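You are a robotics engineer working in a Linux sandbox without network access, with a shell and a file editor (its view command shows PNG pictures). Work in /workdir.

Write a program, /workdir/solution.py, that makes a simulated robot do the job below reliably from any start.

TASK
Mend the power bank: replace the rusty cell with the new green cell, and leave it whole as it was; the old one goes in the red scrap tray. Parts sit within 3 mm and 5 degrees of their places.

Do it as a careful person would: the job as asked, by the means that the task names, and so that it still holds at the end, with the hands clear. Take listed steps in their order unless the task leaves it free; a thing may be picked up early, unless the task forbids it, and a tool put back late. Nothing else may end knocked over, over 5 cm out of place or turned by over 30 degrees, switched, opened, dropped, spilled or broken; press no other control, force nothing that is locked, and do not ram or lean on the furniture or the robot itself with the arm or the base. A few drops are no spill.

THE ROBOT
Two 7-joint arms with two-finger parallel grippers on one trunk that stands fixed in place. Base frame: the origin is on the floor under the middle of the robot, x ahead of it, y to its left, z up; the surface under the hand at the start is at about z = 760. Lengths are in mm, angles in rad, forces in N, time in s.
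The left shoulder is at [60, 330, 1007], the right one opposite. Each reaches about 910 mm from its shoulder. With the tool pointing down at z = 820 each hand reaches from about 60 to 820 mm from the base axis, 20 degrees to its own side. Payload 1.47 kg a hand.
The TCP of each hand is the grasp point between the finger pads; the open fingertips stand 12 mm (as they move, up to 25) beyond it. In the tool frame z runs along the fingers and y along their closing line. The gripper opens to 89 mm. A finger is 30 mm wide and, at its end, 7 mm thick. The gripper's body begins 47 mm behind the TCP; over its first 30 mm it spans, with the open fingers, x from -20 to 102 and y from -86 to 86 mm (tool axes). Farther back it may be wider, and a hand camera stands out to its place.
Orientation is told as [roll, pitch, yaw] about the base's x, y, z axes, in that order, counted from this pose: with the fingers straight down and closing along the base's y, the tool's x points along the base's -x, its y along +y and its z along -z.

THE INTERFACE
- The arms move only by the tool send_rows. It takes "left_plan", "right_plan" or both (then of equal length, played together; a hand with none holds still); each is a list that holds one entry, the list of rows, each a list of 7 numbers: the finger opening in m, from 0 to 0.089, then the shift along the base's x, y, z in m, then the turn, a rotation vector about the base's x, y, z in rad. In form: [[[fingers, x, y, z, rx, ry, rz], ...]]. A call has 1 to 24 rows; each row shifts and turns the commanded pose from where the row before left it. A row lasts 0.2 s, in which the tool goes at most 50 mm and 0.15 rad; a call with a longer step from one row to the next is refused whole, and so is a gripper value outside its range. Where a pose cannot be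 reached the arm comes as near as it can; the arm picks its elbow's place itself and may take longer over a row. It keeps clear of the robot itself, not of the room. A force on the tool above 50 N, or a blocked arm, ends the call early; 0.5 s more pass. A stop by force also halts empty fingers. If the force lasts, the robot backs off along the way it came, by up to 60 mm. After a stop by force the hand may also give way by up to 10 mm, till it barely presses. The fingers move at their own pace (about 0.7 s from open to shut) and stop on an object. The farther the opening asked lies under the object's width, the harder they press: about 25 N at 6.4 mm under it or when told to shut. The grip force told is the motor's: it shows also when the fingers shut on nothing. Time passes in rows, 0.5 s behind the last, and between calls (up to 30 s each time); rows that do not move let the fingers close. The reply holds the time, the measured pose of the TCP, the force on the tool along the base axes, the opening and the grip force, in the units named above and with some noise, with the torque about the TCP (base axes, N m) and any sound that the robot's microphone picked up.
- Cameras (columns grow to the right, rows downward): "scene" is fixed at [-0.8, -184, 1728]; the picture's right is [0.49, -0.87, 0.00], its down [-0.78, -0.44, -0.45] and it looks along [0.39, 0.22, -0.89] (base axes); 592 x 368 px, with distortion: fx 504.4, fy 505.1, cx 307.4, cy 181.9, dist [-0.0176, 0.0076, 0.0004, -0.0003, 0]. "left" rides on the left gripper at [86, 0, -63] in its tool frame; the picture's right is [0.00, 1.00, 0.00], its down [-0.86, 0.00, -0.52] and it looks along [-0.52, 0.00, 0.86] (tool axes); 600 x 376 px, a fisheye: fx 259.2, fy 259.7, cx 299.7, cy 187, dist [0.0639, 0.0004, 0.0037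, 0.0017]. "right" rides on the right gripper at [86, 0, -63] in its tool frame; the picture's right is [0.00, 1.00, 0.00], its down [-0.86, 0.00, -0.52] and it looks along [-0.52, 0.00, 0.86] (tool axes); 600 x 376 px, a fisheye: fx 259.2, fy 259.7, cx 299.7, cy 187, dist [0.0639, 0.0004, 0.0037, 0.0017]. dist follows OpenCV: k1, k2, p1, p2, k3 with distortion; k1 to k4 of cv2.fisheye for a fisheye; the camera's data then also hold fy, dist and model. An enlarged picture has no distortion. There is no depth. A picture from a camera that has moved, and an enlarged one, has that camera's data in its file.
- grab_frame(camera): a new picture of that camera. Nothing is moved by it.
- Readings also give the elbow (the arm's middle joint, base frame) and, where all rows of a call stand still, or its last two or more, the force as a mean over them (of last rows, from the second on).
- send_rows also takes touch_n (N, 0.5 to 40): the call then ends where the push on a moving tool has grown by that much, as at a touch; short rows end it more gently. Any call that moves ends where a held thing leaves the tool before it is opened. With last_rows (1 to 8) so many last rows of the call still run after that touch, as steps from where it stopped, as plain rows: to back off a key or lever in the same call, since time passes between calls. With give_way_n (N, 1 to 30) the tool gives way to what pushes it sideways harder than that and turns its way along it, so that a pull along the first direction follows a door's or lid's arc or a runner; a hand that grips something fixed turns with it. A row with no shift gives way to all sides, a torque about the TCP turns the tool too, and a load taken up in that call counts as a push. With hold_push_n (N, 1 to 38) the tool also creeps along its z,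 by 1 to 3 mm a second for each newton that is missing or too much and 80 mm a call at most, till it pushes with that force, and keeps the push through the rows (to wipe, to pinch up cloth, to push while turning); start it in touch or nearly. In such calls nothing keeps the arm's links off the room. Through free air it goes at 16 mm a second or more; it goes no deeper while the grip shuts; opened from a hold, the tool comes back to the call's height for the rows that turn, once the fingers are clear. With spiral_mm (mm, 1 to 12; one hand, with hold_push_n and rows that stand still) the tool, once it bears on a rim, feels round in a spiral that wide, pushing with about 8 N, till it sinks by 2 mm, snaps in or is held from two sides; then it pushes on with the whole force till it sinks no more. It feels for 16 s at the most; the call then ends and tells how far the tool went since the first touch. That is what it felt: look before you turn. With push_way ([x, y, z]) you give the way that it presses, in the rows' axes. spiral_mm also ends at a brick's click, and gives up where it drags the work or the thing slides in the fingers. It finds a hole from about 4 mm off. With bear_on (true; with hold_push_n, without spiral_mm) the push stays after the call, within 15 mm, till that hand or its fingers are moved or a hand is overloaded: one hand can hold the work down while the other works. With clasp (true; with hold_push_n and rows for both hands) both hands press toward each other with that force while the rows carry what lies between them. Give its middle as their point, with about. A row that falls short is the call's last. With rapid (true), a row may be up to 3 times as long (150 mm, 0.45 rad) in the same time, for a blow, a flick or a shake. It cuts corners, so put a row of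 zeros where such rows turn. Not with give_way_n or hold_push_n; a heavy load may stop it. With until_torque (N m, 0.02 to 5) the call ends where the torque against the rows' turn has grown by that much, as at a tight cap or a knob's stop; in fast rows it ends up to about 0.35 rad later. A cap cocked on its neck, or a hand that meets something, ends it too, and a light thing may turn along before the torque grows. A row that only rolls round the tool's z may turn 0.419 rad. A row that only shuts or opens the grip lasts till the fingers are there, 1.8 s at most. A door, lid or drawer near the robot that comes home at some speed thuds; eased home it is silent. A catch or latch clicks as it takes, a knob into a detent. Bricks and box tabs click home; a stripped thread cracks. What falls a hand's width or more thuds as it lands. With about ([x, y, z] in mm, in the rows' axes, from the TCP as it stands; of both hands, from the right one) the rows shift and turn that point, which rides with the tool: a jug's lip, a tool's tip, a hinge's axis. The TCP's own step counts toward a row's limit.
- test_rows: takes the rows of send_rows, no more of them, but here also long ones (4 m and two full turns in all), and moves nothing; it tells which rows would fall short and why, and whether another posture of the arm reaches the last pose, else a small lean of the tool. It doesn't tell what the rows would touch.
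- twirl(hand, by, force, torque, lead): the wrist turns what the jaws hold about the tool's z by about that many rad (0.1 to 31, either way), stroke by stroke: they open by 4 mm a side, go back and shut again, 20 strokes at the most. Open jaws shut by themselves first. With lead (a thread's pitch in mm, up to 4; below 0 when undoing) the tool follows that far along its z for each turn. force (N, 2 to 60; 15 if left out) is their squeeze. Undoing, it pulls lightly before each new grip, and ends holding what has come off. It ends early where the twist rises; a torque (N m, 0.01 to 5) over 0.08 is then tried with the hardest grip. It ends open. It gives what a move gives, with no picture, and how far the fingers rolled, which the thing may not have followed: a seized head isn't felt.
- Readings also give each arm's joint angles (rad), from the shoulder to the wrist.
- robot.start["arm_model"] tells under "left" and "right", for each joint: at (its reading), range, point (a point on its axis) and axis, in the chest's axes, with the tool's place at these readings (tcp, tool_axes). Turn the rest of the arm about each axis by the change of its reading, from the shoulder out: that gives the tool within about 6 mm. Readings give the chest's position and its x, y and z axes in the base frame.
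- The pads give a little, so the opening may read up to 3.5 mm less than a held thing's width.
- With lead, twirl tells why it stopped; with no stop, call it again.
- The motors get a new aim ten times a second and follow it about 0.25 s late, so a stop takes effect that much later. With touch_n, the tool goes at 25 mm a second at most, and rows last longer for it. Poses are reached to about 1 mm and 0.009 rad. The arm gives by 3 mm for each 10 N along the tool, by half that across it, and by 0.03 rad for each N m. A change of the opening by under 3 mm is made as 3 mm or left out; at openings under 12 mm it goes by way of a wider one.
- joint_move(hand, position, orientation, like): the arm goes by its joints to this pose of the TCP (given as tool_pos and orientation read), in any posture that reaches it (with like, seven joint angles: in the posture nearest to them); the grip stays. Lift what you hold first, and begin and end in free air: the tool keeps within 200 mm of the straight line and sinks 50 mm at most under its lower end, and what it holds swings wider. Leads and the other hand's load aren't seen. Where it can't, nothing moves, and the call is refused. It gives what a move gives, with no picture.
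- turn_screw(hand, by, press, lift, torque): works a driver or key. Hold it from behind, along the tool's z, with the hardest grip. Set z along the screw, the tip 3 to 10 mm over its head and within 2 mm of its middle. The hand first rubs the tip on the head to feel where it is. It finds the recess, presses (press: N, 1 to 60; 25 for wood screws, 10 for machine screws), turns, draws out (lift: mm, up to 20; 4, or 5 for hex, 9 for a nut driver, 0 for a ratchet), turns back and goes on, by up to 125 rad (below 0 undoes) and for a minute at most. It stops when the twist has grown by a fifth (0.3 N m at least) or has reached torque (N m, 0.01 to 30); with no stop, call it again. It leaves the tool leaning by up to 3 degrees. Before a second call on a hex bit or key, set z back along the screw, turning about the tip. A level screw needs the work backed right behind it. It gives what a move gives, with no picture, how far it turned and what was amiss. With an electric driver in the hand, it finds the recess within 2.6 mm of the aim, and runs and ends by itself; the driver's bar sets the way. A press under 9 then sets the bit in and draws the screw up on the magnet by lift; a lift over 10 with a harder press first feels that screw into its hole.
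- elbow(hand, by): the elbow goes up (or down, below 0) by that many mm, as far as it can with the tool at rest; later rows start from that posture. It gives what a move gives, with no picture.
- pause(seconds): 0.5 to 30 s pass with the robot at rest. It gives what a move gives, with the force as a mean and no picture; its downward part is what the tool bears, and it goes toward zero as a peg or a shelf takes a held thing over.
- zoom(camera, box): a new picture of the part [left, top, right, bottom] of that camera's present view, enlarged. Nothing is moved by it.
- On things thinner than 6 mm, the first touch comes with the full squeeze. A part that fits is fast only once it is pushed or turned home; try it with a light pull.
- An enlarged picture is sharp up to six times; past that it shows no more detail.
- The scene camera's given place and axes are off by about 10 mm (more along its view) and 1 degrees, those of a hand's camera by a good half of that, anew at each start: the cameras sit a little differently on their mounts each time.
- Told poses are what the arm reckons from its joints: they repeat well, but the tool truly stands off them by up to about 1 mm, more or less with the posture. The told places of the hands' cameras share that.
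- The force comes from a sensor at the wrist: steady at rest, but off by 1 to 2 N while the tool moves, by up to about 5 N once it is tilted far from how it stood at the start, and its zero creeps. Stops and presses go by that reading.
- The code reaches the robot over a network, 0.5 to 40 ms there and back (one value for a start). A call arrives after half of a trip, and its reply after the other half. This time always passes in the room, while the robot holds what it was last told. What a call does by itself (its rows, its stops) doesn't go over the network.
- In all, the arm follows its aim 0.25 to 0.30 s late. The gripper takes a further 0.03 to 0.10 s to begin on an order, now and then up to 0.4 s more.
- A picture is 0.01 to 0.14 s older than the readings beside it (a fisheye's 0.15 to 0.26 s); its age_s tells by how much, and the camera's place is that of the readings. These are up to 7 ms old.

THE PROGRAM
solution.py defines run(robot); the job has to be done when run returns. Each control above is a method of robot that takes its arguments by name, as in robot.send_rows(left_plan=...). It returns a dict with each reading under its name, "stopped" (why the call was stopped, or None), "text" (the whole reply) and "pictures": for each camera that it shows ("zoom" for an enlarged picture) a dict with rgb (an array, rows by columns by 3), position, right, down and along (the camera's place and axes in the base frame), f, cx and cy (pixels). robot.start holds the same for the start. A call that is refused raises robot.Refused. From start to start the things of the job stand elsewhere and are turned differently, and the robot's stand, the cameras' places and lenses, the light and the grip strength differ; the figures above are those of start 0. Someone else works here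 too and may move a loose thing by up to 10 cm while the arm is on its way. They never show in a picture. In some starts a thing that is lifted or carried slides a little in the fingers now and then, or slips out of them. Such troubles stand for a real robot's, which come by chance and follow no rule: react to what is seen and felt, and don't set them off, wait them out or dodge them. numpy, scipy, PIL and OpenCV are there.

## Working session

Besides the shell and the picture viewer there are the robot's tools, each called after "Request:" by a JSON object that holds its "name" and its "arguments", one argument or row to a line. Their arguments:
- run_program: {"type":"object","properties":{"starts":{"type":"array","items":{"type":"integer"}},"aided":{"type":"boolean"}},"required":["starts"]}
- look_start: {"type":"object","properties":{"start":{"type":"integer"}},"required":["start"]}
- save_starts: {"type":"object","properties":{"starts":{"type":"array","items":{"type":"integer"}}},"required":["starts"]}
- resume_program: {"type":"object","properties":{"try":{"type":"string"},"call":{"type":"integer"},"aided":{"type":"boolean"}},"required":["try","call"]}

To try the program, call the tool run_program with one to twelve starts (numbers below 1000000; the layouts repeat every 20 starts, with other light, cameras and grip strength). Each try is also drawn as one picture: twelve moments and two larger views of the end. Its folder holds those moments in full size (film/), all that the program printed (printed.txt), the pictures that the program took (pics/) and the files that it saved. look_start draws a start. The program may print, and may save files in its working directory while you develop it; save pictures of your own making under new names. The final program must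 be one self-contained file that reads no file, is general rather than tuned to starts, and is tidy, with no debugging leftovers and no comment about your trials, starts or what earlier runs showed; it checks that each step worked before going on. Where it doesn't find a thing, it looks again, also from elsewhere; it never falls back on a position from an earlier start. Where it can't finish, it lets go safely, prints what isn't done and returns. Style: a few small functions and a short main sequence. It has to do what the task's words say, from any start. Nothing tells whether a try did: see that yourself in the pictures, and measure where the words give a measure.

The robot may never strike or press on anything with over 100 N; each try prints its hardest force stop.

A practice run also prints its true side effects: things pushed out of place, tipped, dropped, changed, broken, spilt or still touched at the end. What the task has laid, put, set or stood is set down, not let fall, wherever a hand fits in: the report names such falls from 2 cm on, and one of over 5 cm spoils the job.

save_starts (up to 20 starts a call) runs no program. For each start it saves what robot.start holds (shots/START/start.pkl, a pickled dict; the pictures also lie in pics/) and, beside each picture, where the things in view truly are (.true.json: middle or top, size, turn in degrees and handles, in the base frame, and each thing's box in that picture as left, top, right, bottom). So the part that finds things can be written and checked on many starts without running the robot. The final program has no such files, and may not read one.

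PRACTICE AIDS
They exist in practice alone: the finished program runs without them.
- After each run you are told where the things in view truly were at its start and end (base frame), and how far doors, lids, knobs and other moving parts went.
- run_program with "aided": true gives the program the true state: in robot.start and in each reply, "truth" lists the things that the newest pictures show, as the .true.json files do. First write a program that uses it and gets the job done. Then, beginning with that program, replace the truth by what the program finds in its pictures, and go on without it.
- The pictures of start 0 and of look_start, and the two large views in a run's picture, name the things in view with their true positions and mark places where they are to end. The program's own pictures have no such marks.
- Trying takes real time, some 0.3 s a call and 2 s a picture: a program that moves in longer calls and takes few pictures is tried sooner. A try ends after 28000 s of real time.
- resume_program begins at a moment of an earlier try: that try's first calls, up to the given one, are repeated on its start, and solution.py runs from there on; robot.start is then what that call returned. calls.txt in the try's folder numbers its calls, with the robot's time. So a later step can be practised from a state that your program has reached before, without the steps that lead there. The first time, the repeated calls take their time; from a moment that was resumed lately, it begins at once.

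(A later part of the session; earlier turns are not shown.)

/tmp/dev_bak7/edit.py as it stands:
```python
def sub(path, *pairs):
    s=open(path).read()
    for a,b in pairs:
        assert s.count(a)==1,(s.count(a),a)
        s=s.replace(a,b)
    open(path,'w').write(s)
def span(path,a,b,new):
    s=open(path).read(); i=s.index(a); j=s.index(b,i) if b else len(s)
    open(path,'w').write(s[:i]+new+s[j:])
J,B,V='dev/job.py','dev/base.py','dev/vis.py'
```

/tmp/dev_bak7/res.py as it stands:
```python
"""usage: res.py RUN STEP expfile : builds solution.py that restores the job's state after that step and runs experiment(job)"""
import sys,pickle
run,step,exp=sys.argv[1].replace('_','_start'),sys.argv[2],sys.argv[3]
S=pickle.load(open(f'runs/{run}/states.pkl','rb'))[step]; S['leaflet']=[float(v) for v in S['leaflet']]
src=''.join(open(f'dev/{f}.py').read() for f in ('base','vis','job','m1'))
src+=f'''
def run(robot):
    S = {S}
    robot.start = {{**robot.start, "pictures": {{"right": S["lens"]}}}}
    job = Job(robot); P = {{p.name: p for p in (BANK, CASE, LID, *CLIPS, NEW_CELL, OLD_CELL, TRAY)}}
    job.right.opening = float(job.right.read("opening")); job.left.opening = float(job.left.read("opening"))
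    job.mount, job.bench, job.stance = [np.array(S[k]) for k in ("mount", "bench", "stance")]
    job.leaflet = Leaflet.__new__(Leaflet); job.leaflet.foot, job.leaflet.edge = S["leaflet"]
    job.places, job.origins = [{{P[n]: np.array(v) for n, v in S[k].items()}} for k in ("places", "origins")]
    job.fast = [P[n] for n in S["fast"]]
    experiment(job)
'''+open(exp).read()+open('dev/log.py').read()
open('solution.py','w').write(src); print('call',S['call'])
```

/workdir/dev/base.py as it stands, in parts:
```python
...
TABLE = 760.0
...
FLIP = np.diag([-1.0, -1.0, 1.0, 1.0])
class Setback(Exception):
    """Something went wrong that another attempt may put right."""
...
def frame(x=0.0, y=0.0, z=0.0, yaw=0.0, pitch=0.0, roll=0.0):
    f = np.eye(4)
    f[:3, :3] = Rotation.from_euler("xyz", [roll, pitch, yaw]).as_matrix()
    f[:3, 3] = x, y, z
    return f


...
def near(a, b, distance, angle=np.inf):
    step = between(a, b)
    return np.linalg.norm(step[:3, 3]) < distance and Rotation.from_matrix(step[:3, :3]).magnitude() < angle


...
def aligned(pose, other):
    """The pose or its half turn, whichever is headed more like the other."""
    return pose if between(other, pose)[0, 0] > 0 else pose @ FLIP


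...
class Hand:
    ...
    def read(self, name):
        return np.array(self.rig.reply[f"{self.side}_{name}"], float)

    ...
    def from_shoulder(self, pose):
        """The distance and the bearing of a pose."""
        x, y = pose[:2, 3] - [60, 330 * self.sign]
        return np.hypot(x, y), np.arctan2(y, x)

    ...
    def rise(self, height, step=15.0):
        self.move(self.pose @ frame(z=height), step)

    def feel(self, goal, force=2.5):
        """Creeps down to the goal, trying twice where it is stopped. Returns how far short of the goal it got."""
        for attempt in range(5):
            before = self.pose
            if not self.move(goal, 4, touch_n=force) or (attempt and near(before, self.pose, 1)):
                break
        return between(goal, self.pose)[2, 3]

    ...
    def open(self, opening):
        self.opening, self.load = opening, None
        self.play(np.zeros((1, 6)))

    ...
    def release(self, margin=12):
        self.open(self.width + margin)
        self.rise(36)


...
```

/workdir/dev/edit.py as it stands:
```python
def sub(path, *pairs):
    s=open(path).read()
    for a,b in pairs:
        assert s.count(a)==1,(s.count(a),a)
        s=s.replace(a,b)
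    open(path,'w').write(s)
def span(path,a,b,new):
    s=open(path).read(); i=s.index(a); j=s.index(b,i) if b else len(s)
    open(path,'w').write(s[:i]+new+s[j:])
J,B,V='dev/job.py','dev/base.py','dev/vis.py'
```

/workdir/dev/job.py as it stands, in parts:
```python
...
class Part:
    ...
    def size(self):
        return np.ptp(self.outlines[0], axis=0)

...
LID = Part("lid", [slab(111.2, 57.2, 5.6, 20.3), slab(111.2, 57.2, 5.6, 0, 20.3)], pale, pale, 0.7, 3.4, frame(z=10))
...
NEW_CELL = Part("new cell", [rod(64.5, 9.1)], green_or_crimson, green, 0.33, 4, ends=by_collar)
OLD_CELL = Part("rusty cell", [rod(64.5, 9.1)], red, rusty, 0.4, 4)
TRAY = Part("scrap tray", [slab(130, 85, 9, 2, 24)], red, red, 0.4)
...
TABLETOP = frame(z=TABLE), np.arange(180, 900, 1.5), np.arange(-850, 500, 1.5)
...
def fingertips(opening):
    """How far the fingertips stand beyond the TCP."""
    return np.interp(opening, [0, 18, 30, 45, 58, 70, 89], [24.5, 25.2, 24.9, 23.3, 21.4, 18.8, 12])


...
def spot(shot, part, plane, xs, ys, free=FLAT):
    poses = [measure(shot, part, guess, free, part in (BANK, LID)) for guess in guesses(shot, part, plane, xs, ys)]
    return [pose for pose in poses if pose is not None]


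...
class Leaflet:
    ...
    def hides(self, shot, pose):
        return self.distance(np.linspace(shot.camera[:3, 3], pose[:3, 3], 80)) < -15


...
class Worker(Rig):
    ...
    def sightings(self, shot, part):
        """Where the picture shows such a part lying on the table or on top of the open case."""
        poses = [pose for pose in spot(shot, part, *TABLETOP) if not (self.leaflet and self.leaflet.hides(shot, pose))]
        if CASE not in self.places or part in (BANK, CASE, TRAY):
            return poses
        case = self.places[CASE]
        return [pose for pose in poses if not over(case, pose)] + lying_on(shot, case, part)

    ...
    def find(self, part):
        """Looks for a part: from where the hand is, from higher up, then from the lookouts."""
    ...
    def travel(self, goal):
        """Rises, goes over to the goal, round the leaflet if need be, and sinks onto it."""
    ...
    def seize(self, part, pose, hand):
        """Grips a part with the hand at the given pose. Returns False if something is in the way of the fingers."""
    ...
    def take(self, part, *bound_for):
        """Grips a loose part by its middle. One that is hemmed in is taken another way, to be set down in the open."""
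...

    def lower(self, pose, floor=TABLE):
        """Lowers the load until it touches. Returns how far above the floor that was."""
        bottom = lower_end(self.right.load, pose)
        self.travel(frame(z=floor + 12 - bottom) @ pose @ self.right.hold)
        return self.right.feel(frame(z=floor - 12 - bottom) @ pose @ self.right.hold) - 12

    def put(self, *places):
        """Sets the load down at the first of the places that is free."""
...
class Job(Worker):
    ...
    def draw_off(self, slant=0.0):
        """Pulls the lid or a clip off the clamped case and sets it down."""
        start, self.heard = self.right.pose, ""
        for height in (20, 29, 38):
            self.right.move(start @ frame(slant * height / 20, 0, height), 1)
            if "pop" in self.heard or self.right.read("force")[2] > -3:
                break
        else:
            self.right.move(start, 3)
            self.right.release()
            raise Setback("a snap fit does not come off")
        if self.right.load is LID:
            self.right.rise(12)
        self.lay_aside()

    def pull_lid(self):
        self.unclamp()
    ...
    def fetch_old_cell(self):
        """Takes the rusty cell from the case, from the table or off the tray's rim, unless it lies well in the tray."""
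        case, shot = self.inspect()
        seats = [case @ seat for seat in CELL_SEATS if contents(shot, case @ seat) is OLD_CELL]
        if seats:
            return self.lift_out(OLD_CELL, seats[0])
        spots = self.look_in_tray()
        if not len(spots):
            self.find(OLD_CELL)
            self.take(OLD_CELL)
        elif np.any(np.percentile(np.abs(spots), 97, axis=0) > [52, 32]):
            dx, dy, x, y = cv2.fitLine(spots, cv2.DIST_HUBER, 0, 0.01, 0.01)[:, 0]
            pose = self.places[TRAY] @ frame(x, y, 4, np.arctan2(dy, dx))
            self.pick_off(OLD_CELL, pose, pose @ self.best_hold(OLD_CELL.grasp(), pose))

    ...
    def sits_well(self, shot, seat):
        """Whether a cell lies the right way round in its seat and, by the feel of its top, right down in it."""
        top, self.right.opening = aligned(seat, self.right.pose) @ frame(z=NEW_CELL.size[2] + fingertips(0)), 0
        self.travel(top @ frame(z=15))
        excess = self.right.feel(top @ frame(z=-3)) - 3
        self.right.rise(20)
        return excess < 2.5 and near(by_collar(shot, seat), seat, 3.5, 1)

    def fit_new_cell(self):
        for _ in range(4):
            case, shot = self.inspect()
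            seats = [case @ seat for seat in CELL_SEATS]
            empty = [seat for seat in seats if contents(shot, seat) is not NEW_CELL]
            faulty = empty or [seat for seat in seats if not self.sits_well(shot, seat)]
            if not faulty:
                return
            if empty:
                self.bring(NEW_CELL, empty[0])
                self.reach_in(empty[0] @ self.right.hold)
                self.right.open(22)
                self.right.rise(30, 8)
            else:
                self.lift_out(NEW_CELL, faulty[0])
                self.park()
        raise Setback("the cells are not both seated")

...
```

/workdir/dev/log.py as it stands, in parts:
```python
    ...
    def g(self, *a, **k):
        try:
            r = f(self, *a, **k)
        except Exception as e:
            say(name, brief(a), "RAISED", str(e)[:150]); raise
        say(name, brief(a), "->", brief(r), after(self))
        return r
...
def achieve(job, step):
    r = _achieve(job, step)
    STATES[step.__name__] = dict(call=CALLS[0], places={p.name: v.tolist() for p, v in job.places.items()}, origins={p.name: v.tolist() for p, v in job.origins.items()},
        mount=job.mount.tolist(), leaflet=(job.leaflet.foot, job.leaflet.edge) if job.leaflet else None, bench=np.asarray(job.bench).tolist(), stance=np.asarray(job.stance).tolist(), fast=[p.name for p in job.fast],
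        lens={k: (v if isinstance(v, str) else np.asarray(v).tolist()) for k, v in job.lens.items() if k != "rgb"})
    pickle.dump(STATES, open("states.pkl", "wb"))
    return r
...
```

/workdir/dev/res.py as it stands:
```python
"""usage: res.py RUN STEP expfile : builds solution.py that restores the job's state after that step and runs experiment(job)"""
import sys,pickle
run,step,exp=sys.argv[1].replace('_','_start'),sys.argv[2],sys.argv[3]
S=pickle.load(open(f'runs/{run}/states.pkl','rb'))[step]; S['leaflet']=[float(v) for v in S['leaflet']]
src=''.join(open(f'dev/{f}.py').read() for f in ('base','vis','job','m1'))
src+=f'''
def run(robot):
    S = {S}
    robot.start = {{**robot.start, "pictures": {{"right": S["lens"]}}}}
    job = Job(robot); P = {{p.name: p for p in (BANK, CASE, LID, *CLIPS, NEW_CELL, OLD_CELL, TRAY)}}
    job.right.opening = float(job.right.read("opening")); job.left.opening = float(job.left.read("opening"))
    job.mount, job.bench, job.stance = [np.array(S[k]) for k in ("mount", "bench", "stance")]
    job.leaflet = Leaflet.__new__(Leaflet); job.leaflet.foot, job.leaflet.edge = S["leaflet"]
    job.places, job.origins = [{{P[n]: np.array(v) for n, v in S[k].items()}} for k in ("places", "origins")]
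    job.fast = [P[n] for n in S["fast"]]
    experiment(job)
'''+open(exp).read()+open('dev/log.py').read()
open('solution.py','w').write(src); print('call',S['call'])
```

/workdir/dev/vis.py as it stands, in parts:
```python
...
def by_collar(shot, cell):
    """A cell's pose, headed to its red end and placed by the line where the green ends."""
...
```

View /workdir/runs/057_start86/film.png

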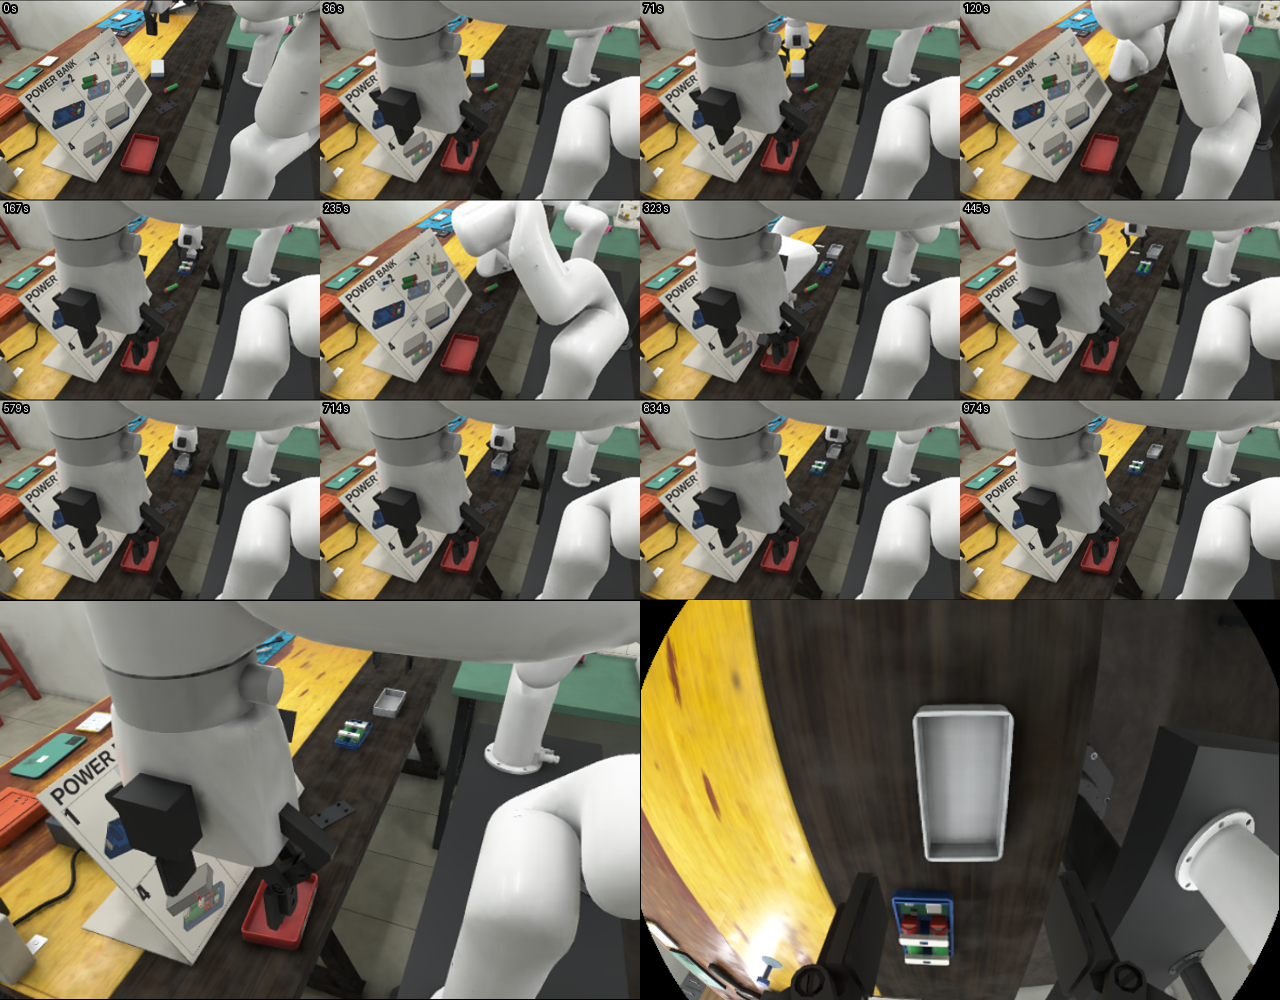

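```bash
cd /workdir && awk '/^#(22[7-9]|2[3-9][0-9]|3[0-4][0-9]) /' runs/057_start88/log.txt | grep -v "truth\|-> None 0\|inhand\|contents" | sed 's/ p-\?0\.[0-3]//g' | cut -c1-170; grep -h "truth.*rusty" runs/057_start88/log.txt | sed 's/truth.*rusty/rusty/' | awk '{k=$2$3$4; if(k!=l)print; l=k}' | head -20
```

```text
#227 fetch_old_cell [] -> None 
#229 CHAOS drops rusty cell (458.0 -51.1 790.2 y-88.9)
#231 travel [(456.1 120.8 824.2 y-90.8)] RAISED the rusty cell slipped out of the fingers
#231 scrap_old_cell [] RAISED the rusty cell slipped out of the fingers
#232 recover [] -> None 
#234 travel [(476.2 -309.3 835.0 y91.1)] -> None clear 147 j7 0.869 elbow 1195.9
#236 measure [case (476.7 -334.3 760.0 y-88.9)] 3 -> (476.5 -333.8 760.0 y-89.0) 0.94 0.94
#238 travel [(456.1 120.8 824.2 y-90.8)] -> None clear 65 j7 -1.11 elbow 1186.2
#240 measure [scrap tray (456.3 132.8 760.0 y89.2)] 3 -> (455.8 128.4 760.0 y90.2) 0.74 0.81
#240 travel [(455.9 120.2 824.5 y-90.9)] -> None clear 66 j7 -1.108 elbow 1186.2
#243 travel [(455.9 120.2 980.0 y-90.9)] -> None clear 135 j7 -1.012 elbow 1222.9
#245 measure [rusty cell (537.1 -42.0 760.0 y99.2)] 3 -> (536.0 -45.1 760.0 y99.9) 0.87 0.87
#245 measure [rusty cell (873.7 -361.9 760.0 y125.4)] 3 -> (866.9 -356.7 760.0 y138.7) 0.25 0.66
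#245 measure [rusty cell (830.8 -290.0 760.0 y133.7)] 3 -> (832.8 -292.1 760.0 y130.6) 0.49 0.49
#245 measure [rusty cell (865.2 -70.6 760.0 y152.2)] 3 -> (862.4 -68.9 760.0 y153.5) 0.61 0.59
#245 measure [rusty cell (821.8 -17.0 760.0 y158.2)] 3 -> (834.8 -22.3 760.0 y158.0) 0.50 0.54
#247 measure [rusty cell (536.0 -45.1 760.0 y99.9)] 3 -> (537.4 -41.9 760.0 y100.1) 0.66 0.65 0.74 0.80 0.67 0.80 0.82 0.57
#247 find [rusty cell] -> (536.0 -45.1 760.0 y-80.1) 
#249 travel [(536.0 -45.1 831.2 y99.9)] -> None clear -4 j7 1.299 elbow 1149.1
#251 measure [rusty cell (536.0 -45.1 760.0 y-80.1)] 3 -> (537.6 -39.3 760.0 y-80.1) 0.41 0.68 0.63 0.46 0.51 0.61 0.70 0.41
#260 feel [(537.6 -39.3 789.2 y99.9) 3] -> 10.3 r(537.8 -39.1 799.5 y100.0) F[ 0.3 -0.3 -0.1] op25.1/0.0
#261 seize [rusty cell (537.6 -39.3 760.0 y-80.1) (537.6 -39.3 789.2 y99.9)] -> False (0.3 0.3 34.0 y-0.0) clear -5
#266 travel [(537.6 -39.3 826.0 y9.9)] -> None clear 14 j7 -3.044 elbow 1233.0
#268 measure [rusty cell (537.6 -39.3 760.0 y-80.1)] 3 -> (538.0 -39.9 760.0 y-80.1) 0.64 0.71 0.74 0.33 0.36 0.74 0.33 0.35
#275 feel [(538.0 -39.9 784.0 y9.9) 3] -> -0.4 r(537.5 -40.3 783.6 y9.9) F[0.2 0.1 0.2] op77.5/0.0
#276 grip [rusty cell (538.0 -39.9 760.0 y-80.1)] -> None r(537.4 -40.5 783.7 y9.9) F[ 0.6  0.4 -0.2] op65.0/28.1
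#276 seize [rusty cell (538.0 -39.9 760.0 y-80.1) (538.0 -39.9 784.0 y9.9)] -> True (-0.0 -0.7 23.7 y90.0) clear -5
#276 take [rusty cell] RAISED the rusty cell was hemmed in
#276 fetch_old_cell [] RAISED the rusty cell was hemmed in
#276 scrap_old_cell [] RAISED the rusty cell was hemmed in
#282 travel [(580.0 -365.2 795.7 y90.0)] -> None clear 203 j7 0.838 elbow 1159.1
#284 feel [(580.0 -365.2 771.7 y90.0)] -> 12.2 r(580.1 -365.6 783.9 y89.9) F[ 0.1 -0.1  0.4] op65.0/28.1
#284 lower [(580.0 -364.5 760.0 y-0.0)] -> 0.2 
#286 recover [] -> None 
#288 travel [(476.1 -308.8 835.0 y91.0)] -> None clear 147 j7 0.885 elbow 1201.0
#290 measure [case (476.5 -333.8 760.0 y-89.0)] 3 -> (476.6 -333.9 760.0 y-89.7) 0.96 0.96
#292 travel [(455.9 116.4 824.2 y-89.8)] -> None clear 66 j7 -1.122 elbow 1190.1
#294 measure [scrap tray (455.8 128.4 760.0 y90.2)] 3 -> (456.0 128.1 760.0 y91.8) 0.56 0.68
#294 travel [(455.3 116.4 824.7 y-89.9)] -> None clear 66 j7 -1.122 elbow 1190.1
#297 travel [(455.3 116.4 980.0 y-89.9)] -> None clear 135 j7 -1.026 elbow 1227.9
#299 measure [rusty cell (845.6 -283.4 760.0 y135.0)] 3 -> (847.1 -284.9 760.0 y139.6) 0.59 0.57
#299 measure [rusty cell (872.4 -59.2 760.0 y153.4)] 3 -> (869.5 -57.7 760.0 y150.0) 0.62 0.68
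#299 measure [rusty cell (834.8 -10.8 760.0 y159.4)] 3 -> (822.8 -6.4 760.0 y157.8) 0.51 0.50
#301 travel [(330.0 -140.0 1100.0 y-0.0)] -> None clear 327 j7 -2.016 elbow 1246.0
#303 measure [rusty cell (865.5 29.2 760.0 y49.1)] 3 -> (852.6 19.5 760.0 y39.6) 0.20 0.41
#303 measure [rusty cell (552.8 -355.1 780.0 y3.3)] 4 -> (496.3 -328.5 828.2 y1.2) 0.21 0.49
#306 travel [(400.0 -400.0 1100.0 y-51.6)] -> None clear 257 j7 -1.742 elbow 1206.9
#308 measure [rusty cell (807.8 -278.5 760.0 y90.0)] 3 -> (815.0 -284.5 760.0 y90.6) 0.00 0.43
#311 travel [(300.0 20.0 1100.0 y-0.0)] -> None clear 353 j7 -1.97 elbow 1297.0
#313 measure [rusty cell (880.5 -212.5 760.0 y90.0)] 3 -> (882.9 -211.1 760.0 y91.6) 0.51 0.57
#313 measure [rusty cell (883.5 -209.5 760.0 y90.0)] 3 -> (884.4 -210.2 760.0 y87.5) 0.59 0.58
#313 measure [rusty cell (878.2 -211.8 760.0 y90.0)] 3 -> (886.0 -211.5 760.0 y84.5) 0.52 0.56
#313 measure [rusty cell (550.1 -346.5 780.0 y0.3)] 4 -> (525.8 -317.3 811.0 y4.2) 0.39 0.45
#315 measure [rusty cell (882.9 -211.1 760.0 y91.6)] 3 -> (886.2 -205.9 760.0 y83.2) 0.14 0.48 0.16 0.11 0.33 0.28 0.20 0.39
#315 find [rusty cell] -> (882.9 -211.1 760.0 y-88.4) 
#316 reply 462.4 ['right hand out of reach, approached as far as the arm can: row 21 (row 21: the arm is stretched; short by 8.0 mm and 0.052 rad)'] [652.0, -120.0, 1101.
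#317 reply 463.1 ['right hand out of reach, approached as far as the arm can: row 1 (row 1: the arm is stretched; short by 18.0 mm and 0.122 rad)'] [652.4, -121.5, 1101.1
#318 reply 464.6 ['right hand out of reach, approached as far as the arm can: row 2 (row 2: joint 3 at its end (1 is at the shoulder); short by 9.0 mm and 0.052 rad)'] [6
#318 travel [(882.9 -211.1 831.2 y91.6)] -> None clear 13 j7 0.106 elbow 1141.0
#320 travel [(678.4 -132.4 1068.0 y-175.4 p0.5)] -> None clear 13 j7 0.089 elbow 1145.8
#322 measure [rusty cell (577.5 -366.2 760.0 y180.0)] 3 -> (574.8 -363.6 760.0 y179.6) 0.93 0.98
#324 measure [rusty cell (574.8 -363.6 760.0 y179.6)] 3 -> (576.9 -367.4 760.0 y180.0) 0.66 0.79
#324 find [rusty cell] -> (574.8 -363.6 760.0 y-0.4) 
#326 travel [(574.8 -363.6 831.2 y179.6)] -> None clear 188 j7 -0.634 elbow 1203.1
#328 measure [rusty cell (574.8 -363.6 760.0 y-0.4)] 3 -> (580.0 -365.9 760.0 y0.6) 0.66 0.82
#335 feel [(580.0 -365.9 789.2 y-179.4) 3] -> -0.5 r(579.9 -366.2 788.7 y-179.5 p-0.4) F[0.6 0.1 0.4] op25.1/0.1
#336 grip [rusty cell (580.0 -365.9 760.0 y0.6)] -> None r(580.0 -366.1 788.8 y-179.5 p-0.4) F[0.3 0.1 0.3] op17.9/16.6
#336 seize [rusty cell (580.0 -365.9 760.0 y0.6) (580.0 -365.9 789.2 y-179.4)] -> True (-0.0 0.0 28.8 y180.0) clear 189
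#336 take [rusty cell] -> None 
#336 fetch_old_cell [] -> None 
#340 travel [(456.3 116.1 824.2 y-88.2)] -> None clear 63 j7 -1.183 elbow 1183.0
#342 measure [scrap tray (456.0 128.1 760.0 y91.8)] 3 -> (455.4 128.8 760.0 y91.2) 0.55 0.59
#343 travel [(455.7 116.8 804.8 y-88.8)] -> None clear 57 j7 -1.178 elbow 1175.9
#345 feel [(455.7 116.8 780.8 y-88.8)] -> 12.3 r(455.7 117.2 793.1 y-89.0) F[ 0.4 -0.1  0.5] op17.9/16.4
#345 lower [(455.7 116.8 760.0 y-88.8) 764.0] -> 0.3 
#348 travel [(455.7 116.8 824.2 y-88.8)] -> None clear 66 j7 -1.175 elbow 1183.0
#126 rusty [470 -330 772] -90/8
#150 rusty [470 -337 818] -90/28
#208 rusty [457 -316 779] -81/37
#240 rusty [536 -39 769] -79/153
#290 rusty [580 -365 769] 1/153
#342 rusty [456 117 804] 92/153
#350 rusty [455 118 773] 91/153
```

```bash
cd /workdir && python - <<'E'
import glob,re,numpy as np
rows=[]
for f in sorted(glob.glob('runs/0[3-5]*/log.txt')):
    truth=None
    for l in open(f):
        m=re.search(r'truth .*rusty \[(\S+) (\S+) (\S+)\]',l)
        if m: truth=np.array(m.groups(),float)
        m=re.match(r'#(\d+) measure \[rusty cell \((\S+) (\S+) (\S+) .*\] (\d) -> (\(.*\)|None) ([\d. ]+)',l)
        if m and truth is not None:
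            sc=list(map(float,m[7].split())); g=np.array(m.groups()[1:4],float)
            real=np.linalg.norm((g-truth)[:2])<15
            if real or m[6]!='None': rows.append((real,m[6]!='None',max(sc[:2]),len(sc),f[5:-8],m[1],g[:2].round()))
for r in sorted(rows,key=lambda r:(r[0],r[2])): print(*r)
E
```

```text
False True 0.4 2 040_start10 300 [824. 364.]
False True 0.4 8 055_start84 490 [484. 337.]
False True 0.4 2 055_start84 835 [ 803. -182.]
False True 0.41 2 040_start10 307 [698. 133.]
False True 0.41 8 055_start84 254 [ 812. -164.]
False True 0.41 2 055_start84 263 [ 814. -178.]
False True 0.41 2 055_start84 679 [ 802. -166.]
False True 0.41 2 057_start88 303 [866.  29.]
False True 0.42 2 040_start10 269 [ 662. -127.]
False True 0.42 2 040_start10 269 [825. 364.]
False True 0.42 2 040_start10 335 [700. 135.]
False True 0.42 2 040_start10 359 [824. 362.]
False True 0.42 8 055_start84 595 [476. 336.]
False True 0.42 2 055_start84 671 [868. 125.]
False True 0.43 2 055_start84 252 [ 802. -168.]
False True 0.43 2 055_start84 474 [867. 123.]
False True 0.43 8 055_start84 476 [477. 336.]
False True 0.43 8 055_start84 538 [478. 336.]
False True 0.43 2 057_start88 308 [ 808. -278.]
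False True 0.44 8 055_start84 288 [ 711. -115.]
False True 0.44 8 055_start84 314 [477. 336.]
False True 0.44 8 055_start84 334 [478. 335.]
False True 0.44 8 055_start84 380 [477. 335.]
False True 0.44 2 055_start84 407 [ 802. -165.]
False True 0.44 8 055_start84 442 [477. 336.]
False True 0.44 8 055_start84 511 [477. 336.]
False True 0.44 8 055_start84 673 [476. 336.]
False True 0.44 8 055_start84 733 [478. 335.]
False True 0.44 2 055_start84 753 [ 802. -167.]
False True 0.44 8 055_start84 842 [477. 336.]
False True 0.45 2 040_start10 300 [ 662. -127.]
False True 0.45 2 055_start84 332 [868. 123.]
False True 0.45 2 055_start84 378 [868. 124.]
False True 0.45 2 055_start84 536 [868. 122.]
False True 0.45 8 055_start84 683 [ 811. -162.]
False True 0.45 2 057_start88 313 [ 550. -346.]
False True 0.46 2 055_start84 286 [ 710. -125.]
False True 0.46 2 055_start84 352 [868. 124.]
False True 0.46 8 055_start84 409 [ 812. -162.]
False True 0.46 2 055_start84 454 [486. 333.]
False True 0.46 2 055_start84 509 [868. 124.]
False True 0.46 2 055_start84 641 [868. 124.]
False True 0.46 2 055_start84 795 [868. 123.]
False True 0.47 2 055_start84 286 [868. 124.]
False True 0.47 8 055_start84 401 [476. 338.]
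False True 0.47 8 055_start84 581 [476. 338.]
False True 0.47 8 055_start84 609 [476. 336.]
False True 0.47 8 055_start84 623 [475. 338.]
False True 0.47 2 055_start84 631 [866. 197.]
False True 0.47 2 055_start84 731 [868. 122.]
False True 0.47 8 055_start84 820 [475. 337.]
False True 0.47 2 055_start84 840 [875. 125.]
False True 0.48 2 040_start10 290 [759. 162.]
False True 0.48 2 040_start10 321 [759. 161.]
False True 0.48 2 055_start84 242 [ 874. -129.]
False True 0.48 2 055_start84 440 [874. 124.]
False True 0.48 8 055_start84 456 [483. 337.]
False True 0.48 2 055_start84 556 [868. 124.]
False True 0.48 8 055_start84 747 [475. 338.]
False True 0.48 8 055_start84 856 [478. 337.]
False True 0.48 8 057_start88 315 [ 883. -211.]
False True 0.49 2 040_start10 163 [759. 161.]
False True 0.49 2 040_start10 325 [784. 265.]
False True 0.49 2 040_start10 349 [759. 161.]
False True 0.49 8 055_start84 244 [476. 338.]
False True 0.49 2 055_start84 312 [868. 124.]
False True 0.49 8 055_start84 359 [473. 340.]
False True 0.49 2 055_start84 366 [831. 141.]
False True 0.49 2 055_start84 368 [831. 141.]
False True 0.49 2 055_start84 488 [487. 332.]
False True 0.49 8 055_start84 713 [475. 337.]
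False True 0.49 2 055_start84 767 [868. 124.]
False True 0.49 8 055_start84 870 [476. 338.]
False True 0.49 2 055_start84 888 [868. 124.]
False True 0.49 2 057_start88 245 [ 831. -290.]
False True 0.49 2 057_start88 303 [ 553. -355.]
False True 0.51 2 055_start84 238 [816.  99.]
False True 0.51 2 055_start84 340 [876. 191.]
False True 0.51 2 055_start84 357 [480. 333.]
False True 0.51 2 055_start84 526 [817.  97.]
False True 0.51 2 055_start84 660 [815.  99.]
False True 0.51 2 055_start84 679 [478. 332.]
False True 0.51 2 057_start88 299 [835. -11.]
False True 0.52 2 040_start10 212 [758. 162.]
False True 0.52 2 055_start84 621 [485. 332.]
False True 0.52 2 055_start84 854 [487. 332.]
False True 0.53 2 055_start84 242 [486. 332.]
False True 0.53 2 055_start84 395 [815.  98.]
False True 0.54 2 040_start10 216 [782. 264.]
False True 0.54 2 040_start10 300 [878. 434.]
False True 0.54 2 040_start10 331 [824. 366.]
False True 0.54 2 055_start84 286 [487. 332.]
False True 0.54 2 055_start84 498 [866. 200.]
False True 0.54 2 055_start84 509 [482. 332.]
False True 0.54 2 055_start84 526 [819. 399.]
False True 0.54 2 055_start84 574 [816.  99.]
False True 0.54 2 055_start84 617 [868. 199.]
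False True 0.54 2 055_start84 785 [815.  98.]
False True 0.54 2 055_start84 814 [815.  99.]
False True 0.54 2 057_start88 245 [822. -17.]
False True 0.55 2 040_start10 259 [759. 162.]
False True 0.55 2 055_start84 238 [818. 402.]
False True 0.55 2 055_start84 298 [735. -75.]
False True 0.55 2 055_start84 711 [480. 331.]
False True 0.56 2 040_start10 359 [878. 432.]
False True 0.56 2 055_start84 399 [482. 333.]
False True 0.56 2 055_start84 462 [864. 203.]
False True 0.56 2 055_start84 464 [864. 203.]
False True 0.56 2 055_start84 579 [482. 333.]
False True 0.56 2 055_start84 593 [483. 331.]
False True 0.56 2 055_start84 603 [873. 193.]
False True 0.56 2 055_start84 785 [817. 399.]
False True 0.56 2 055_start84 818 [482. 333.]
False True 0.56 2 055_start84 826 [875. 196.]
False True 0.56 2 055_start84 868 [481. 332.]
False True 0.56 2 057_start88 313 [ 878. -212.]
False True 0.57 2 040_start10 331 [878. 435.]
False True 0.57 2 055_start84 342 [876. 191.]
False True 0.57 2 055_start84 378 [482. 332.]
False True 0.57 2 055_start84 601 [873. 193.]
False True 0.57 2 055_start84 607 [483. 331.]
False True 0.57 2 055_start84 615 [868. 199.]
False True 0.57 2 055_start84 745 [481. 333.]
False True 0.57 2 055_start84 753 [875. 198.]
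False True 0.57 2 057_start88 313 [ 880. -212.]
False True 0.58 2 040_start10 212 [799. 116.]
False True 0.58 2 040_start10 269 [878. 434.]
False True 0.58 2 055_start84 332 [482. 331.]
False True 0.58 2 055_start84 496 [866. 200.]
False True 0.58 2 055_start84 629 [866. 197.]
False True 0.59 2 040_start10 290 [800. 116.]
False True 0.59 2 040_start10 307 [698. 342.]
False True 0.59 2 040_start10 349 [800. 115.]
False True 0.59 2 055_start84 366 [833. 419.]
False True 0.59 2 055_start84 368 [833. 419.]
False True 0.59 2 055_start84 587 [875. 196.]
False True 0.59 2 055_start84 721 [874. 193.]
False True 0.59 2 055_start84 757 [875. 198.]
False True 0.59 2 055_start84 828 [875. 195.]
False True 0.59 2 055_start84 876 [875. 196.]
False True 0.59 2 055_start84 878 [875. 195.]
False True 0.59 2 057_start88 299 [ 846. -283.]
False True 0.59 2 057_start88 313 [ 884. -210.]
False True 0.6 2 040_start10 163 [800. 115.]
False True 0.6 2 055_start84 589 [875. 196.]
False True 0.6 2 055_start84 862 [874. 193.]
False True 0.61 2 040_start10 259 [800. 116.]
False True 0.61 2 040_start10 321 [801. 115.]
False True 0.61 2 055_start84 395 [817. 399.]
False True 0.61 2 055_start84 574 [817. 400.]
False True 0.61 2 055_start84 660 [817. 400.]
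False True 0.61 2 055_start84 719 [875. 193.]
False True 0.61 2 055_start84 814 [817. 400.]
False True 0.61 2 055_start84 864 [874. 193.]
False True 0.61 2 057_start88 245 [865. -71.]
False True 0.62 2 055_start84 474 [481. 331.]
False True 0.62 2 055_start84 536 [483. 332.]
False True 0.62 2 055_start84 692 [445. 211.]
False True 0.62 2 055_start84 840 [482. 332.]
False True 0.63 2 055_start84 731 [487. 331.]
False True 0.63 2 055_start84 814 [860. 370.]
False True 0.64 2 055_start84 366 [872. 394.]
False True 0.64 2 055_start84 368 [872. 394.]
False True 0.64 2 055_start84 395 [860. 368.]
False True 0.64 2 055_start84 440 [487. 332.]
False True 0.64 2 055_start84 671 [486. 333.]
False True 0.64 2 055_start84 700 [447. 214.]
False True 0.65 2 055_start84 312 [481. 331.]
False True 0.65 2 055_start84 700 [445. 211.]
False True 0.66 2 055_start84 418 [734. -81.]
False True 0.66 2 057_start88 245 [ 874. -362.]
False True 0.67 2 040_start10 325 [814. 258.]
False True 0.67 2 055_start84 238 [861. 371.]
False True 0.68 2 055_start84 242 [ 710. -132.]
False True 0.68 2 057_start88 299 [872. -59.]
False True 0.69 2 055_start84 263 [736. -82.]
False True 0.69 2 055_start84 418 [442. 222.]
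False True 0.69 2 055_start84 660 [861. 370.]
False True 0.69 2 055_start84 692 [446. 214.]
False True 0.69 2 055_start84 785 [860. 369.]
False True 0.7 2 055_start84 271 [736. -82.]
False True 0.71 2 055_start84 424 [734. -81.]
False True 0.71 2 055_start84 692 [735. -83.]
False True 0.71 2 055_start84 700 [735. -83.]
False True 0.72 2 055_start84 424 [443. 222.]
False True 0.72 2 055_start84 526 [862. 368.]
False True 0.73 2 055_start84 574 [860. 370.]
False True 0.74 2 040_start10 353 [702.  79.]
False True 0.8 2 055_start84 263 [445. 214.]
False True 0.8 2 055_start84 271 [445. 214.]
False True 0.8 2 055_start84 395 [877. 130.]
False True 0.8 2 055_start84 395 [878. 128.]
False True 0.8 2 055_start84 785 [877. 131.]
False True 0.81 2 055_start84 238 [878. 133.]
False True 0.81 2 055_start84 526 [880. 131.]
False True 0.81 2 055_start84 660 [878. 132.]
False True 0.81 2 055_start84 814 [878. 132.]
False True 0.82 2 040_start10 167 [702.  78.]
False True 0.82 2 040_start10 212 [870. 152.]
False True 0.82 2 055_start84 526 [878. 130.]
False True 0.82 2 055_start84 574 [878. 132.]
False True 0.82 2 055_start84 785 [876. 129.]
False True 0.98 2 040_start10 321 [872. 152.]
False True 0.99 2 040_start10 163 [872. 152.]
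False True 0.99 2 040_start10 163 [874. 153.]
False True 0.99 2 040_start10 259 [872. 153.]
False True 0.99 2 040_start10 259 [874. 154.]
False True 0.99 2 040_start10 321 [875. 154.]
False True 0.99 2 040_start10 349 [872. 152.]
False True 0.99 2 040_start10 349 [874. 154.]
False True 1.0 2 040_start10 212 [871. 153.]
False True 1.0 2 040_start10 212 [874. 155.]
False True 1.0 2 040_start10 290 [872. 153.]
False True 1.0 2 040_start10 290 [874. 155.]
True False 0.0 2 057_start88 303 [ 572. -366.]
True False 0.28 8 040_start10 223 [ 426. -131.]
True False 0.29 8 040_start10 174 [ 422. -127.]
True True 0.34 8 040_start10 178 [ 415. -122.]
True True 0.39 8 040_start10 227 [ 419. -128.]
True True 0.44 8 040_start10 183 [ 415. -122.]
True True 0.51 8 040_start10 232 [ 419. -128.]
True True 0.56 2 040_start10 225 [ 419. -127.]
True True 0.66 8 057_start88 247 [536. -45.]
True True 0.67 2 040_start10 176 [ 418. -137.]
True True 0.68 8 057_start88 251 [536. -45.]
True True 0.7 2 040_start10 176 [ 416. -121.]
True True 0.71 8 040_start10 169 [ 422. -127.]
True True 0.71 8 057_start88 268 [538. -39.]
True True 0.79 2 057_start88 324 [ 575. -364.]
True True 0.81 2 040_start10 218 [ 426. -131.]
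True True 0.82 2 057_start88 328 [ 575. -364.]
True True 0.84 2 040_start10 225 [ 418. -138.]
True True 0.86 2 040_start10 163 [ 418. -141.]
True True 0.87 2 057_start88 245 [537. -42.]
True True 0.88 2 040_start10 167 [ 425. -125.]
True True 0.89 2 040_start10 187 [ 420. -132.]
True True 0.92 2 040_start10 212 [ 412. -141.]
True True 0.92 2 040_start10 237 [ 418. -135.]
True True 0.93 2 040_start10 167 [ 416. -130.]
True True 0.96 2 040_start10 167 [ 421. -127.]
True True 0.96 2 040_start10 167 [ 413. -130.]
True True 0.97 2 040_start10 216 [ 426. -129.]
True True 0.98 2 057_start88 322 [ 578. -366.]
True True 1.0 2 040_start10 216 [ 416. -130.]
```

```bash
cd /workdir && python - <<'E'
exec(open('dev/edit.py').read())
sub(J,
('red, rusty, 0.4, 4)','red, rusty, 0.55, 4)'),
('''            self.find(OLD_CELL)
            self.take(OLD_CELL)''','''            self.take(OLD_CELL)'''),
('''        """Where the picture shows such a part lying on the table or on top of the open case."""
        poses = [pose for pose in spot(shot, part, *TABLETOP) if not (self.leaflet and self.leaflet.hides(shot, pose))]
''','''        """Where the picture shows such a part within reach, lying on the table or on top of the open case."""
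        poses = [pose for pose in spot(shot, part, *TABLETOP) if part is TRAY or self.right.from_shoulder(pose)[0] < 780]
        poses = [pose for pose in poses if not (self.leaflet and self.leaflet.hides(shot, pose))]
'''.replace("poses = [pose for pose in spot(shot, part, *TABLETOP) if part is TRAY or self.right.from_shoulder(pose)[0] < 780]","poses = [p for p in spot(shot, part, *TABLETOP) if part is TRAY or self.right.from_shoulder(p)[0] < 780]")),
('''    def lower(self, pose, floor=TABLE):''','''    def touch(self, top):
        """How far above such a top the shut fingers meet something, or -6 if there is nothing."""
        top, self.right.opening = aligned(top, self.right.pose) @ frame(z=fingertips(0)), 0
        self.travel(top @ frame(z=15))
        excess = self.right.feel(top @ frame(z=-6)) - 6
        self.right.rise(24)
        return excess

    def flip_lid(self):
        """Sets the lid down and, if it feels hollow from above, tips it over its end in two quarter turns."""
        self.put(aligned(self.bench @ frame(-200, -95), self.places[LID]))
        pose, upright = aligned(self.places[LID], self.bench), self.places[LID] @ FLIP
        if self.touch(pose @ frame(z=20.3)) > -4:
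            return
        for length, height, corner in ((111.2, 20.3, frame(25, 0, 1, pitch=1.1)), (20.3, 111.2, frame(-3, 0, 70, 0, 1.4))):
            hold, self.right.opening = corner @ frame(-15, 0, fingertips(57)), 75
            tipped = pose @ frame(-length / 2, pitch=-np.pi / 2) @ frame(length / 2) @ hold
            self.travel(pose @ hold @ frame(z=32))
            if not self.seize(LID, pose, pose @ hold):
                return
            self.travel(frame(z=15) @ tipped)
            self.right.feel(frame(z=-3) @ tipped)
            self.right.release()
            pose = pose @ frame(-(length + height) / 2)
        self.places[LID] = aligned(pose, upright)

    def lower(self, pose, floor=TABLE):'''),
('''            self.right.rise(12)
        raise Setback(f"the {part.name} does not find its seat")''','''            self.right.rise(12)
        if part is LID:
            self.flip_lid()
        raise Setback(f"the {part.name} does not find its seat")'''),
)
span(J,'        top, self.right.opening = aligned(seat, self.right.pose) @ frame(z=NEW_CELL','    def fit_new_cell','''        return near(by_collar(shot, seat), seat, 3.5, 1) and self.touch(seat @ frame(z=NEW_CELL.size[2])) < 2.5

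''')
E
echo 'traced(Job, "touch"); traced(Job, "flip_lid")' >> dev/log.py
cat > dev/e_lid.py <<'E'
def experiment(job):
    achieve(job, job.fit_lid) and achieve(job, job.put_back)
E
python dev/res.py 057_86 fit_clips dev/e_lid.py; python -c "import solution"; rm -f log.txt
```

```text
call 368
```

Request:
{"name": "resume_program", "arguments": {
  "try": "057_start86",
  "call": 368,
  "aided": true
}}

```text
start 86: the program ran to its end; ended at 667 s after 155 calls; force stops 0; side effects: none; picture: runs/058_start86/film.png
truly, at the start (base frame, mm): power bank case middle [493.0, -203.0, 773.0], turned -68.0 degrees; green cell middle [389.0, -94.0, 769.0], turned 59.0 degrees; power bank lid middle [493.0, -203.0, 780.0], turned -68.0 degrees; red scrap tray top [363.0, 255.0, 764.0], turned -82.0 degrees; leaflet middle [540.0, 178.0, 893.0], turned -89.0 degrees; cell rest middle [369.0, 18.0, 766.0], turned -121.0 degrees; red scrap tray middle [363.0, 255.0, 772.0], turned -82.0 degrees
truly, at the end (base frame, mm): power bank case middle [493.0, -203.0, 773.0], turned -68.0 degrees; green cell middle [473.0, -193.0, 772.0], turned -68.0 degrees; power bank lid middle [493.0, -203.0, 780.0], turned -69.0 degrees; rusty cell middle [364.0, 251.0, 773.0], turned -82.0 degrees; red scrap tray top [364.0, 255.0, 764.0], turned -82.0 degrees; suction cup middle [700.0, -110.0, 781.0], turned 90.0 degrees; cell rest middle [369.0, 18.0, 766.0], turned -121.0 degrees; leaflet middle [540.0, 178.0, 893.0], turned -89.0 degrees; red scrap tray middle [364.0, 255.0, 772.0], turned -82.0 degrees; warming plate middle [735.0, 150.0, 794.0], turned 90.0 degrees
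truly, parts that move: screwdriver swivel cap turns from 0 (shut) to 360 (open) degrees: -0 at the start, -0 to -0 on the way, -0 at the end; picture frame strut turns from -88 (shut) to 0 (open) degrees: 0 at the start, 0 to 0 on the way, 0 at the end
fit_lid: the lid does not find its seat
```

```bash
cd /workdir && grep -v "truth\|measure\|inhand" runs/058_start86/log.txt | sed 's/ p-\?0\.[0-3]//g' | cut -c1-190 | sed -n 14,75p; grep "truth" runs/058_start86/log.txt | sed 's/truth.*lid/lid/' | tail -7
```

```text
#23 feel [(384.4 -273.7 803.5 y89.4)] -> 9.7 r(384.7 -273.9 813.2 y89.1) F[-0.9  0.   0.4] op58.0/28.2
#25 check_hold [] -> None (-0.3 0.3 24.4 y179.5)
#28 feel [(384.4 -274.4 803.4 y89.2)] -> 10.0 r(384.5 -274.5 813.4 y89.1) F[-0.8  0.1  0.3] op58.0/27.9
#30 check_hold [] -> None (0.1 0.4 24.4 y179.4 p-0.4)
#33 feel [(384.5 -272.4 803.4 y89.1 p-0.4)] -> 15.5 r(384.6 -274.3 818.9 y89.4 p-0.4) F[-0.9  0.   0.3] op58.0/28.0
#35 check_hold [] -> None (0.2 0.1 30.1 y-179.9 p-0.4)
#38 feel [(385.4 -273.7 809.1 y89.8 p-0.4)] -> 9.8 r(385.0 -274.2 818.9 y89.4 p-0.4) F[-1.1  0.3  0.7] op58.0/27.8
#40 check_hold [] -> None (0.2 0.2 30.0 y179.8 p-0.5)
#43 feel [(383.1 -273.7 809.0 y89.5 p-0.5)] -> 9.7 r(384.7 -273.8 818.7 y89.9 p-0.4) F[-0.9  0.1  0.5] op58.0/27.4
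#45 check_hold [] -> None (0.3 0.2 29.9 y179.8 p-0.6)
#48 travel [(473.7 -474.3 801.9 y89.8 p-0.6)] -> None clear 383 j7 1.18 elbow 1286.0
#50 feel [(473.7 -474.3 777.9 y89.8 p-0.6)] -> 13.6 r(473.8 -474.2 791.5 y89.6 p-0.8) F[-0.8 -0.1  0.6] op58.0/27.6
#50 lower [(473.5 -474.0 760.0 y-90.0)] -> 1.6 
#53 travel [(473.7 -473.8 819.8 y89.9)] -> None clear 382 j7 1.211 elbow 1289.8
#54 feel [(473.7 -473.8 798.8 y89.9)] -> -0.3 r(473.2 -473.8 798.5 y89.7) F[-0.8  0.2  0.3] op0.0/21.3
#55 touch [(473.7 -473.8 780.3 y89.9)] -> -6.3 
#58 travel [(473.9 -407.9 798.7 y89.9 p63.0)] -> None clear 106 j7 2.677 elbow 1246.1
#65 feel [(473.8 -436.4 784.1 y89.9 p63.0) 3] -> -0.3 r(473.0 -436.7 784.0 y89.8 p63.2) F[-1.5 -0.4  0. ] op69.5/0.1
#66 grip [lid (473.7 -473.8 760.0 y89.9)] -> None r(473.1 -435.7 784.0 y89.9 p63.2) F[-2.  -0.1  0.3] op58.0/28.2
#66 seize [lid (473.7 -473.8 760.0 y89.9) (473.8 -436.4 784.1 y89.9 p63.0)] -> True (38.1 0.0 24.0 y0.0) clear 134
#68 travel [(473.5 -553.6 868.0 y89.9 p-27.0)] -> None clear 494 j7 0.639 elbow 1265.0
#70 feel [(473.5 -553.6 850.0 y89.9 p-27.0)] -> 3.0 r(473.4 -553.6 853.4 y90.0 p-27.0) F[-0.4 -0.1 -0.2] op58.0/27.7
#74 travel [(473.6 -492.4 853.9 y89.9 p80.2)] -> None clear 175 j7 2.712 elbow 1244.0
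#81 feel [(473.6 -523.9 848.4 y89.9 p80.2) 3] -> -0.4 r(473.4 -524.2 848.0 y89.8 p80.2) F[-1.9 -0.1  0.4] op70.0/0.0
#82 grip [lid (473.5 -539.6 760.0 y89.9)] -> None r(474.1 -523.7 847.8 y90.2 p80.2) F[-1.9 -0.5  0.4] op58.0/28.2
#82 seize [lid (473.5 -539.6 760.0 y89.9) (473.6 -523.9 848.4 y89.9 p80.2)] -> True (15.9 0.0 87.8 y0.0) clear 207
#84 travel [(473.3 -638.2 800.8 y89.9 p-9.8)] -> None clear 561 j7 0.719 elbow 1247.9
#87 feel [(473.3 -638.2 782.8 y89.9 p-9.8)] -> 3.7 r(473.9 -638.2 786.6 y90.1 p-9.7) F[-0.9  0.6  0.6] op58.0/27.7
#89 flip_lid [] -> None 
#89 offer [(384.1 -273.9 760.0 y-90.3)] RAISED the lid does not find its seat
#89 snap_on [lid] RAISED the lid does not find its seat
#90 recover [] -> None 
#92 travel [(384.3 -248.9 835.0 y89.7)] -> None clear 158 j7 1.714 elbow 1304.1
#96 travel [(473.4 -605.3 826.9 y89.9)] -> None clear 512 j7 0.953 elbow 1274.1
#105 feel [(473.4 -606.9 784.9 y89.7) 3] -> -0.5 r(473.0 -607.0 784.4 y89.7) F[-1.   0.8 -0.3] op69.2/0.1
#106 grip [lid (473.4 -606.9 760.0 y89.7)] -> None r(473.0 -607.1 784.7 y89.7) F[-0.8  0.8  0. ] op58.0/27.7
#106 seize [lid (473.4 -606.9 760.0 y89.7) (473.4 -606.9 784.9 y89.7)] -> True (-0.2 -0.0 24.7 y0.0) clear 515
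#106 take [lid (388.1 -272.9 770.0 y-91.3)] -> None 
#108 travel [(475.4 -396.4 819.7 y-91.3)] -> None clear 251 j7 -1.676 elbow 1293.9
#109 travel [(478.1 -274.8 819.7 y-91.3)] -> None clear 128 j7 -1.361 elbow 1294.1
#113 check_hold [] -> None (-0.1 -0.1 24.8 y0.0)
#114 travel [(390.7 -151.3 819.8 y-91.2)] -> None clear 88 j7 -1.114 elbow 1302.0
#115 travel [(388.0 -272.9 819.8 y-91.2)] -> None clear 127 j7 -1.491 elbow 1302.9
#115 bring [lid (388.1 -272.9 770.0 y-91.3)] -> None 
#116 feel [(388.0 -272.5 803.8 y-91.2)] -> 0.6 r(388.8 -272.2 804.4 y-91.2) F[-0.8  0.8 -0.4] op58.0/28.1
#121 press [(388.0 -272.5 787.8 y-91.2) 3] -> None r(388.8 -272.0 801.1 y-91.2) F[-1.2  0.4  1. ] op58.0/27.9
#123 check_hold [] -> None (-0.1 -0.1 29.4 y0.1)
#125 offer [(388.1 -272.9 760.0 y-91.3)] -> None 
#131 reply 639.7 ['heard: snap'] [388.6, -272.2, 815.2]
#131 press [(378.9 -272.0 790.8 y-91.3) 32] -> None r(388.6 -272.2 815.2 y-91.3) F[-1.4  0.5  1.6] op0.0/22.1
#133 press_home [lid] -> None heard: snap
#133 snap_on [lid] -> None 
#135 travel [(388.1 -272.9 836.9 y88.7)] -> None clear 180 j7 1.363 elbow 1285.1
#144 feel [(388.1 -272.6 794.9 y89.4) 3] -> 0.6 r(387.8 -272.2 795.5 y89.0) F[-1.8  1.2 -0.7] op70.0/0.1
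#145 grip [power bank (388.1 -272.6 760.0 y-90.6)] -> None r(387.9 -272.0 796.0 y89.0) F[-0.9  0.4  0.1] op58.0/27.6
#145 seize [power bank (388.1 -272.6 760.0 y-90.6) (388.1 -272.6 794.9 y89.4)] -> True (-0.6 0.0 36.0 y180.0) clear 180
#145 take [power bank (493.3 -203.5 760.0 y-69.0)] -> None 
#148 travel [(493.1 -203.0 808.0 y111.0)] -> None clear 108 j7 1.881 elbow 1266.0
#150 feel [(493.1 -203.0 784.0 y111.0)] -> 12.4 r(492.8 -202.8 796.4 y111.0) F[-1.   0.7  0.1] op58.0/27.9
#150 lower [(493.3 -203.5 760.0 y-69.0)] -> 0.4 
#153 travel [(492.7 -202.9 838.0 y111.0)] -> None clear 108 j7 1.796 elbow 1279.0
#155 put_back [] -> None 
#94 lid [473 -606 770] 90/0
#98 lid [473 -606 770] 90/0
#111 lid [479 -275 805] -91/0
#113 lid [479 -275 805] -91/0
#123 lid [389 -273 782] -91/1
#137 lid [388 -272 780] -91/0
#155 lid [493 -203 780] -69/0
```

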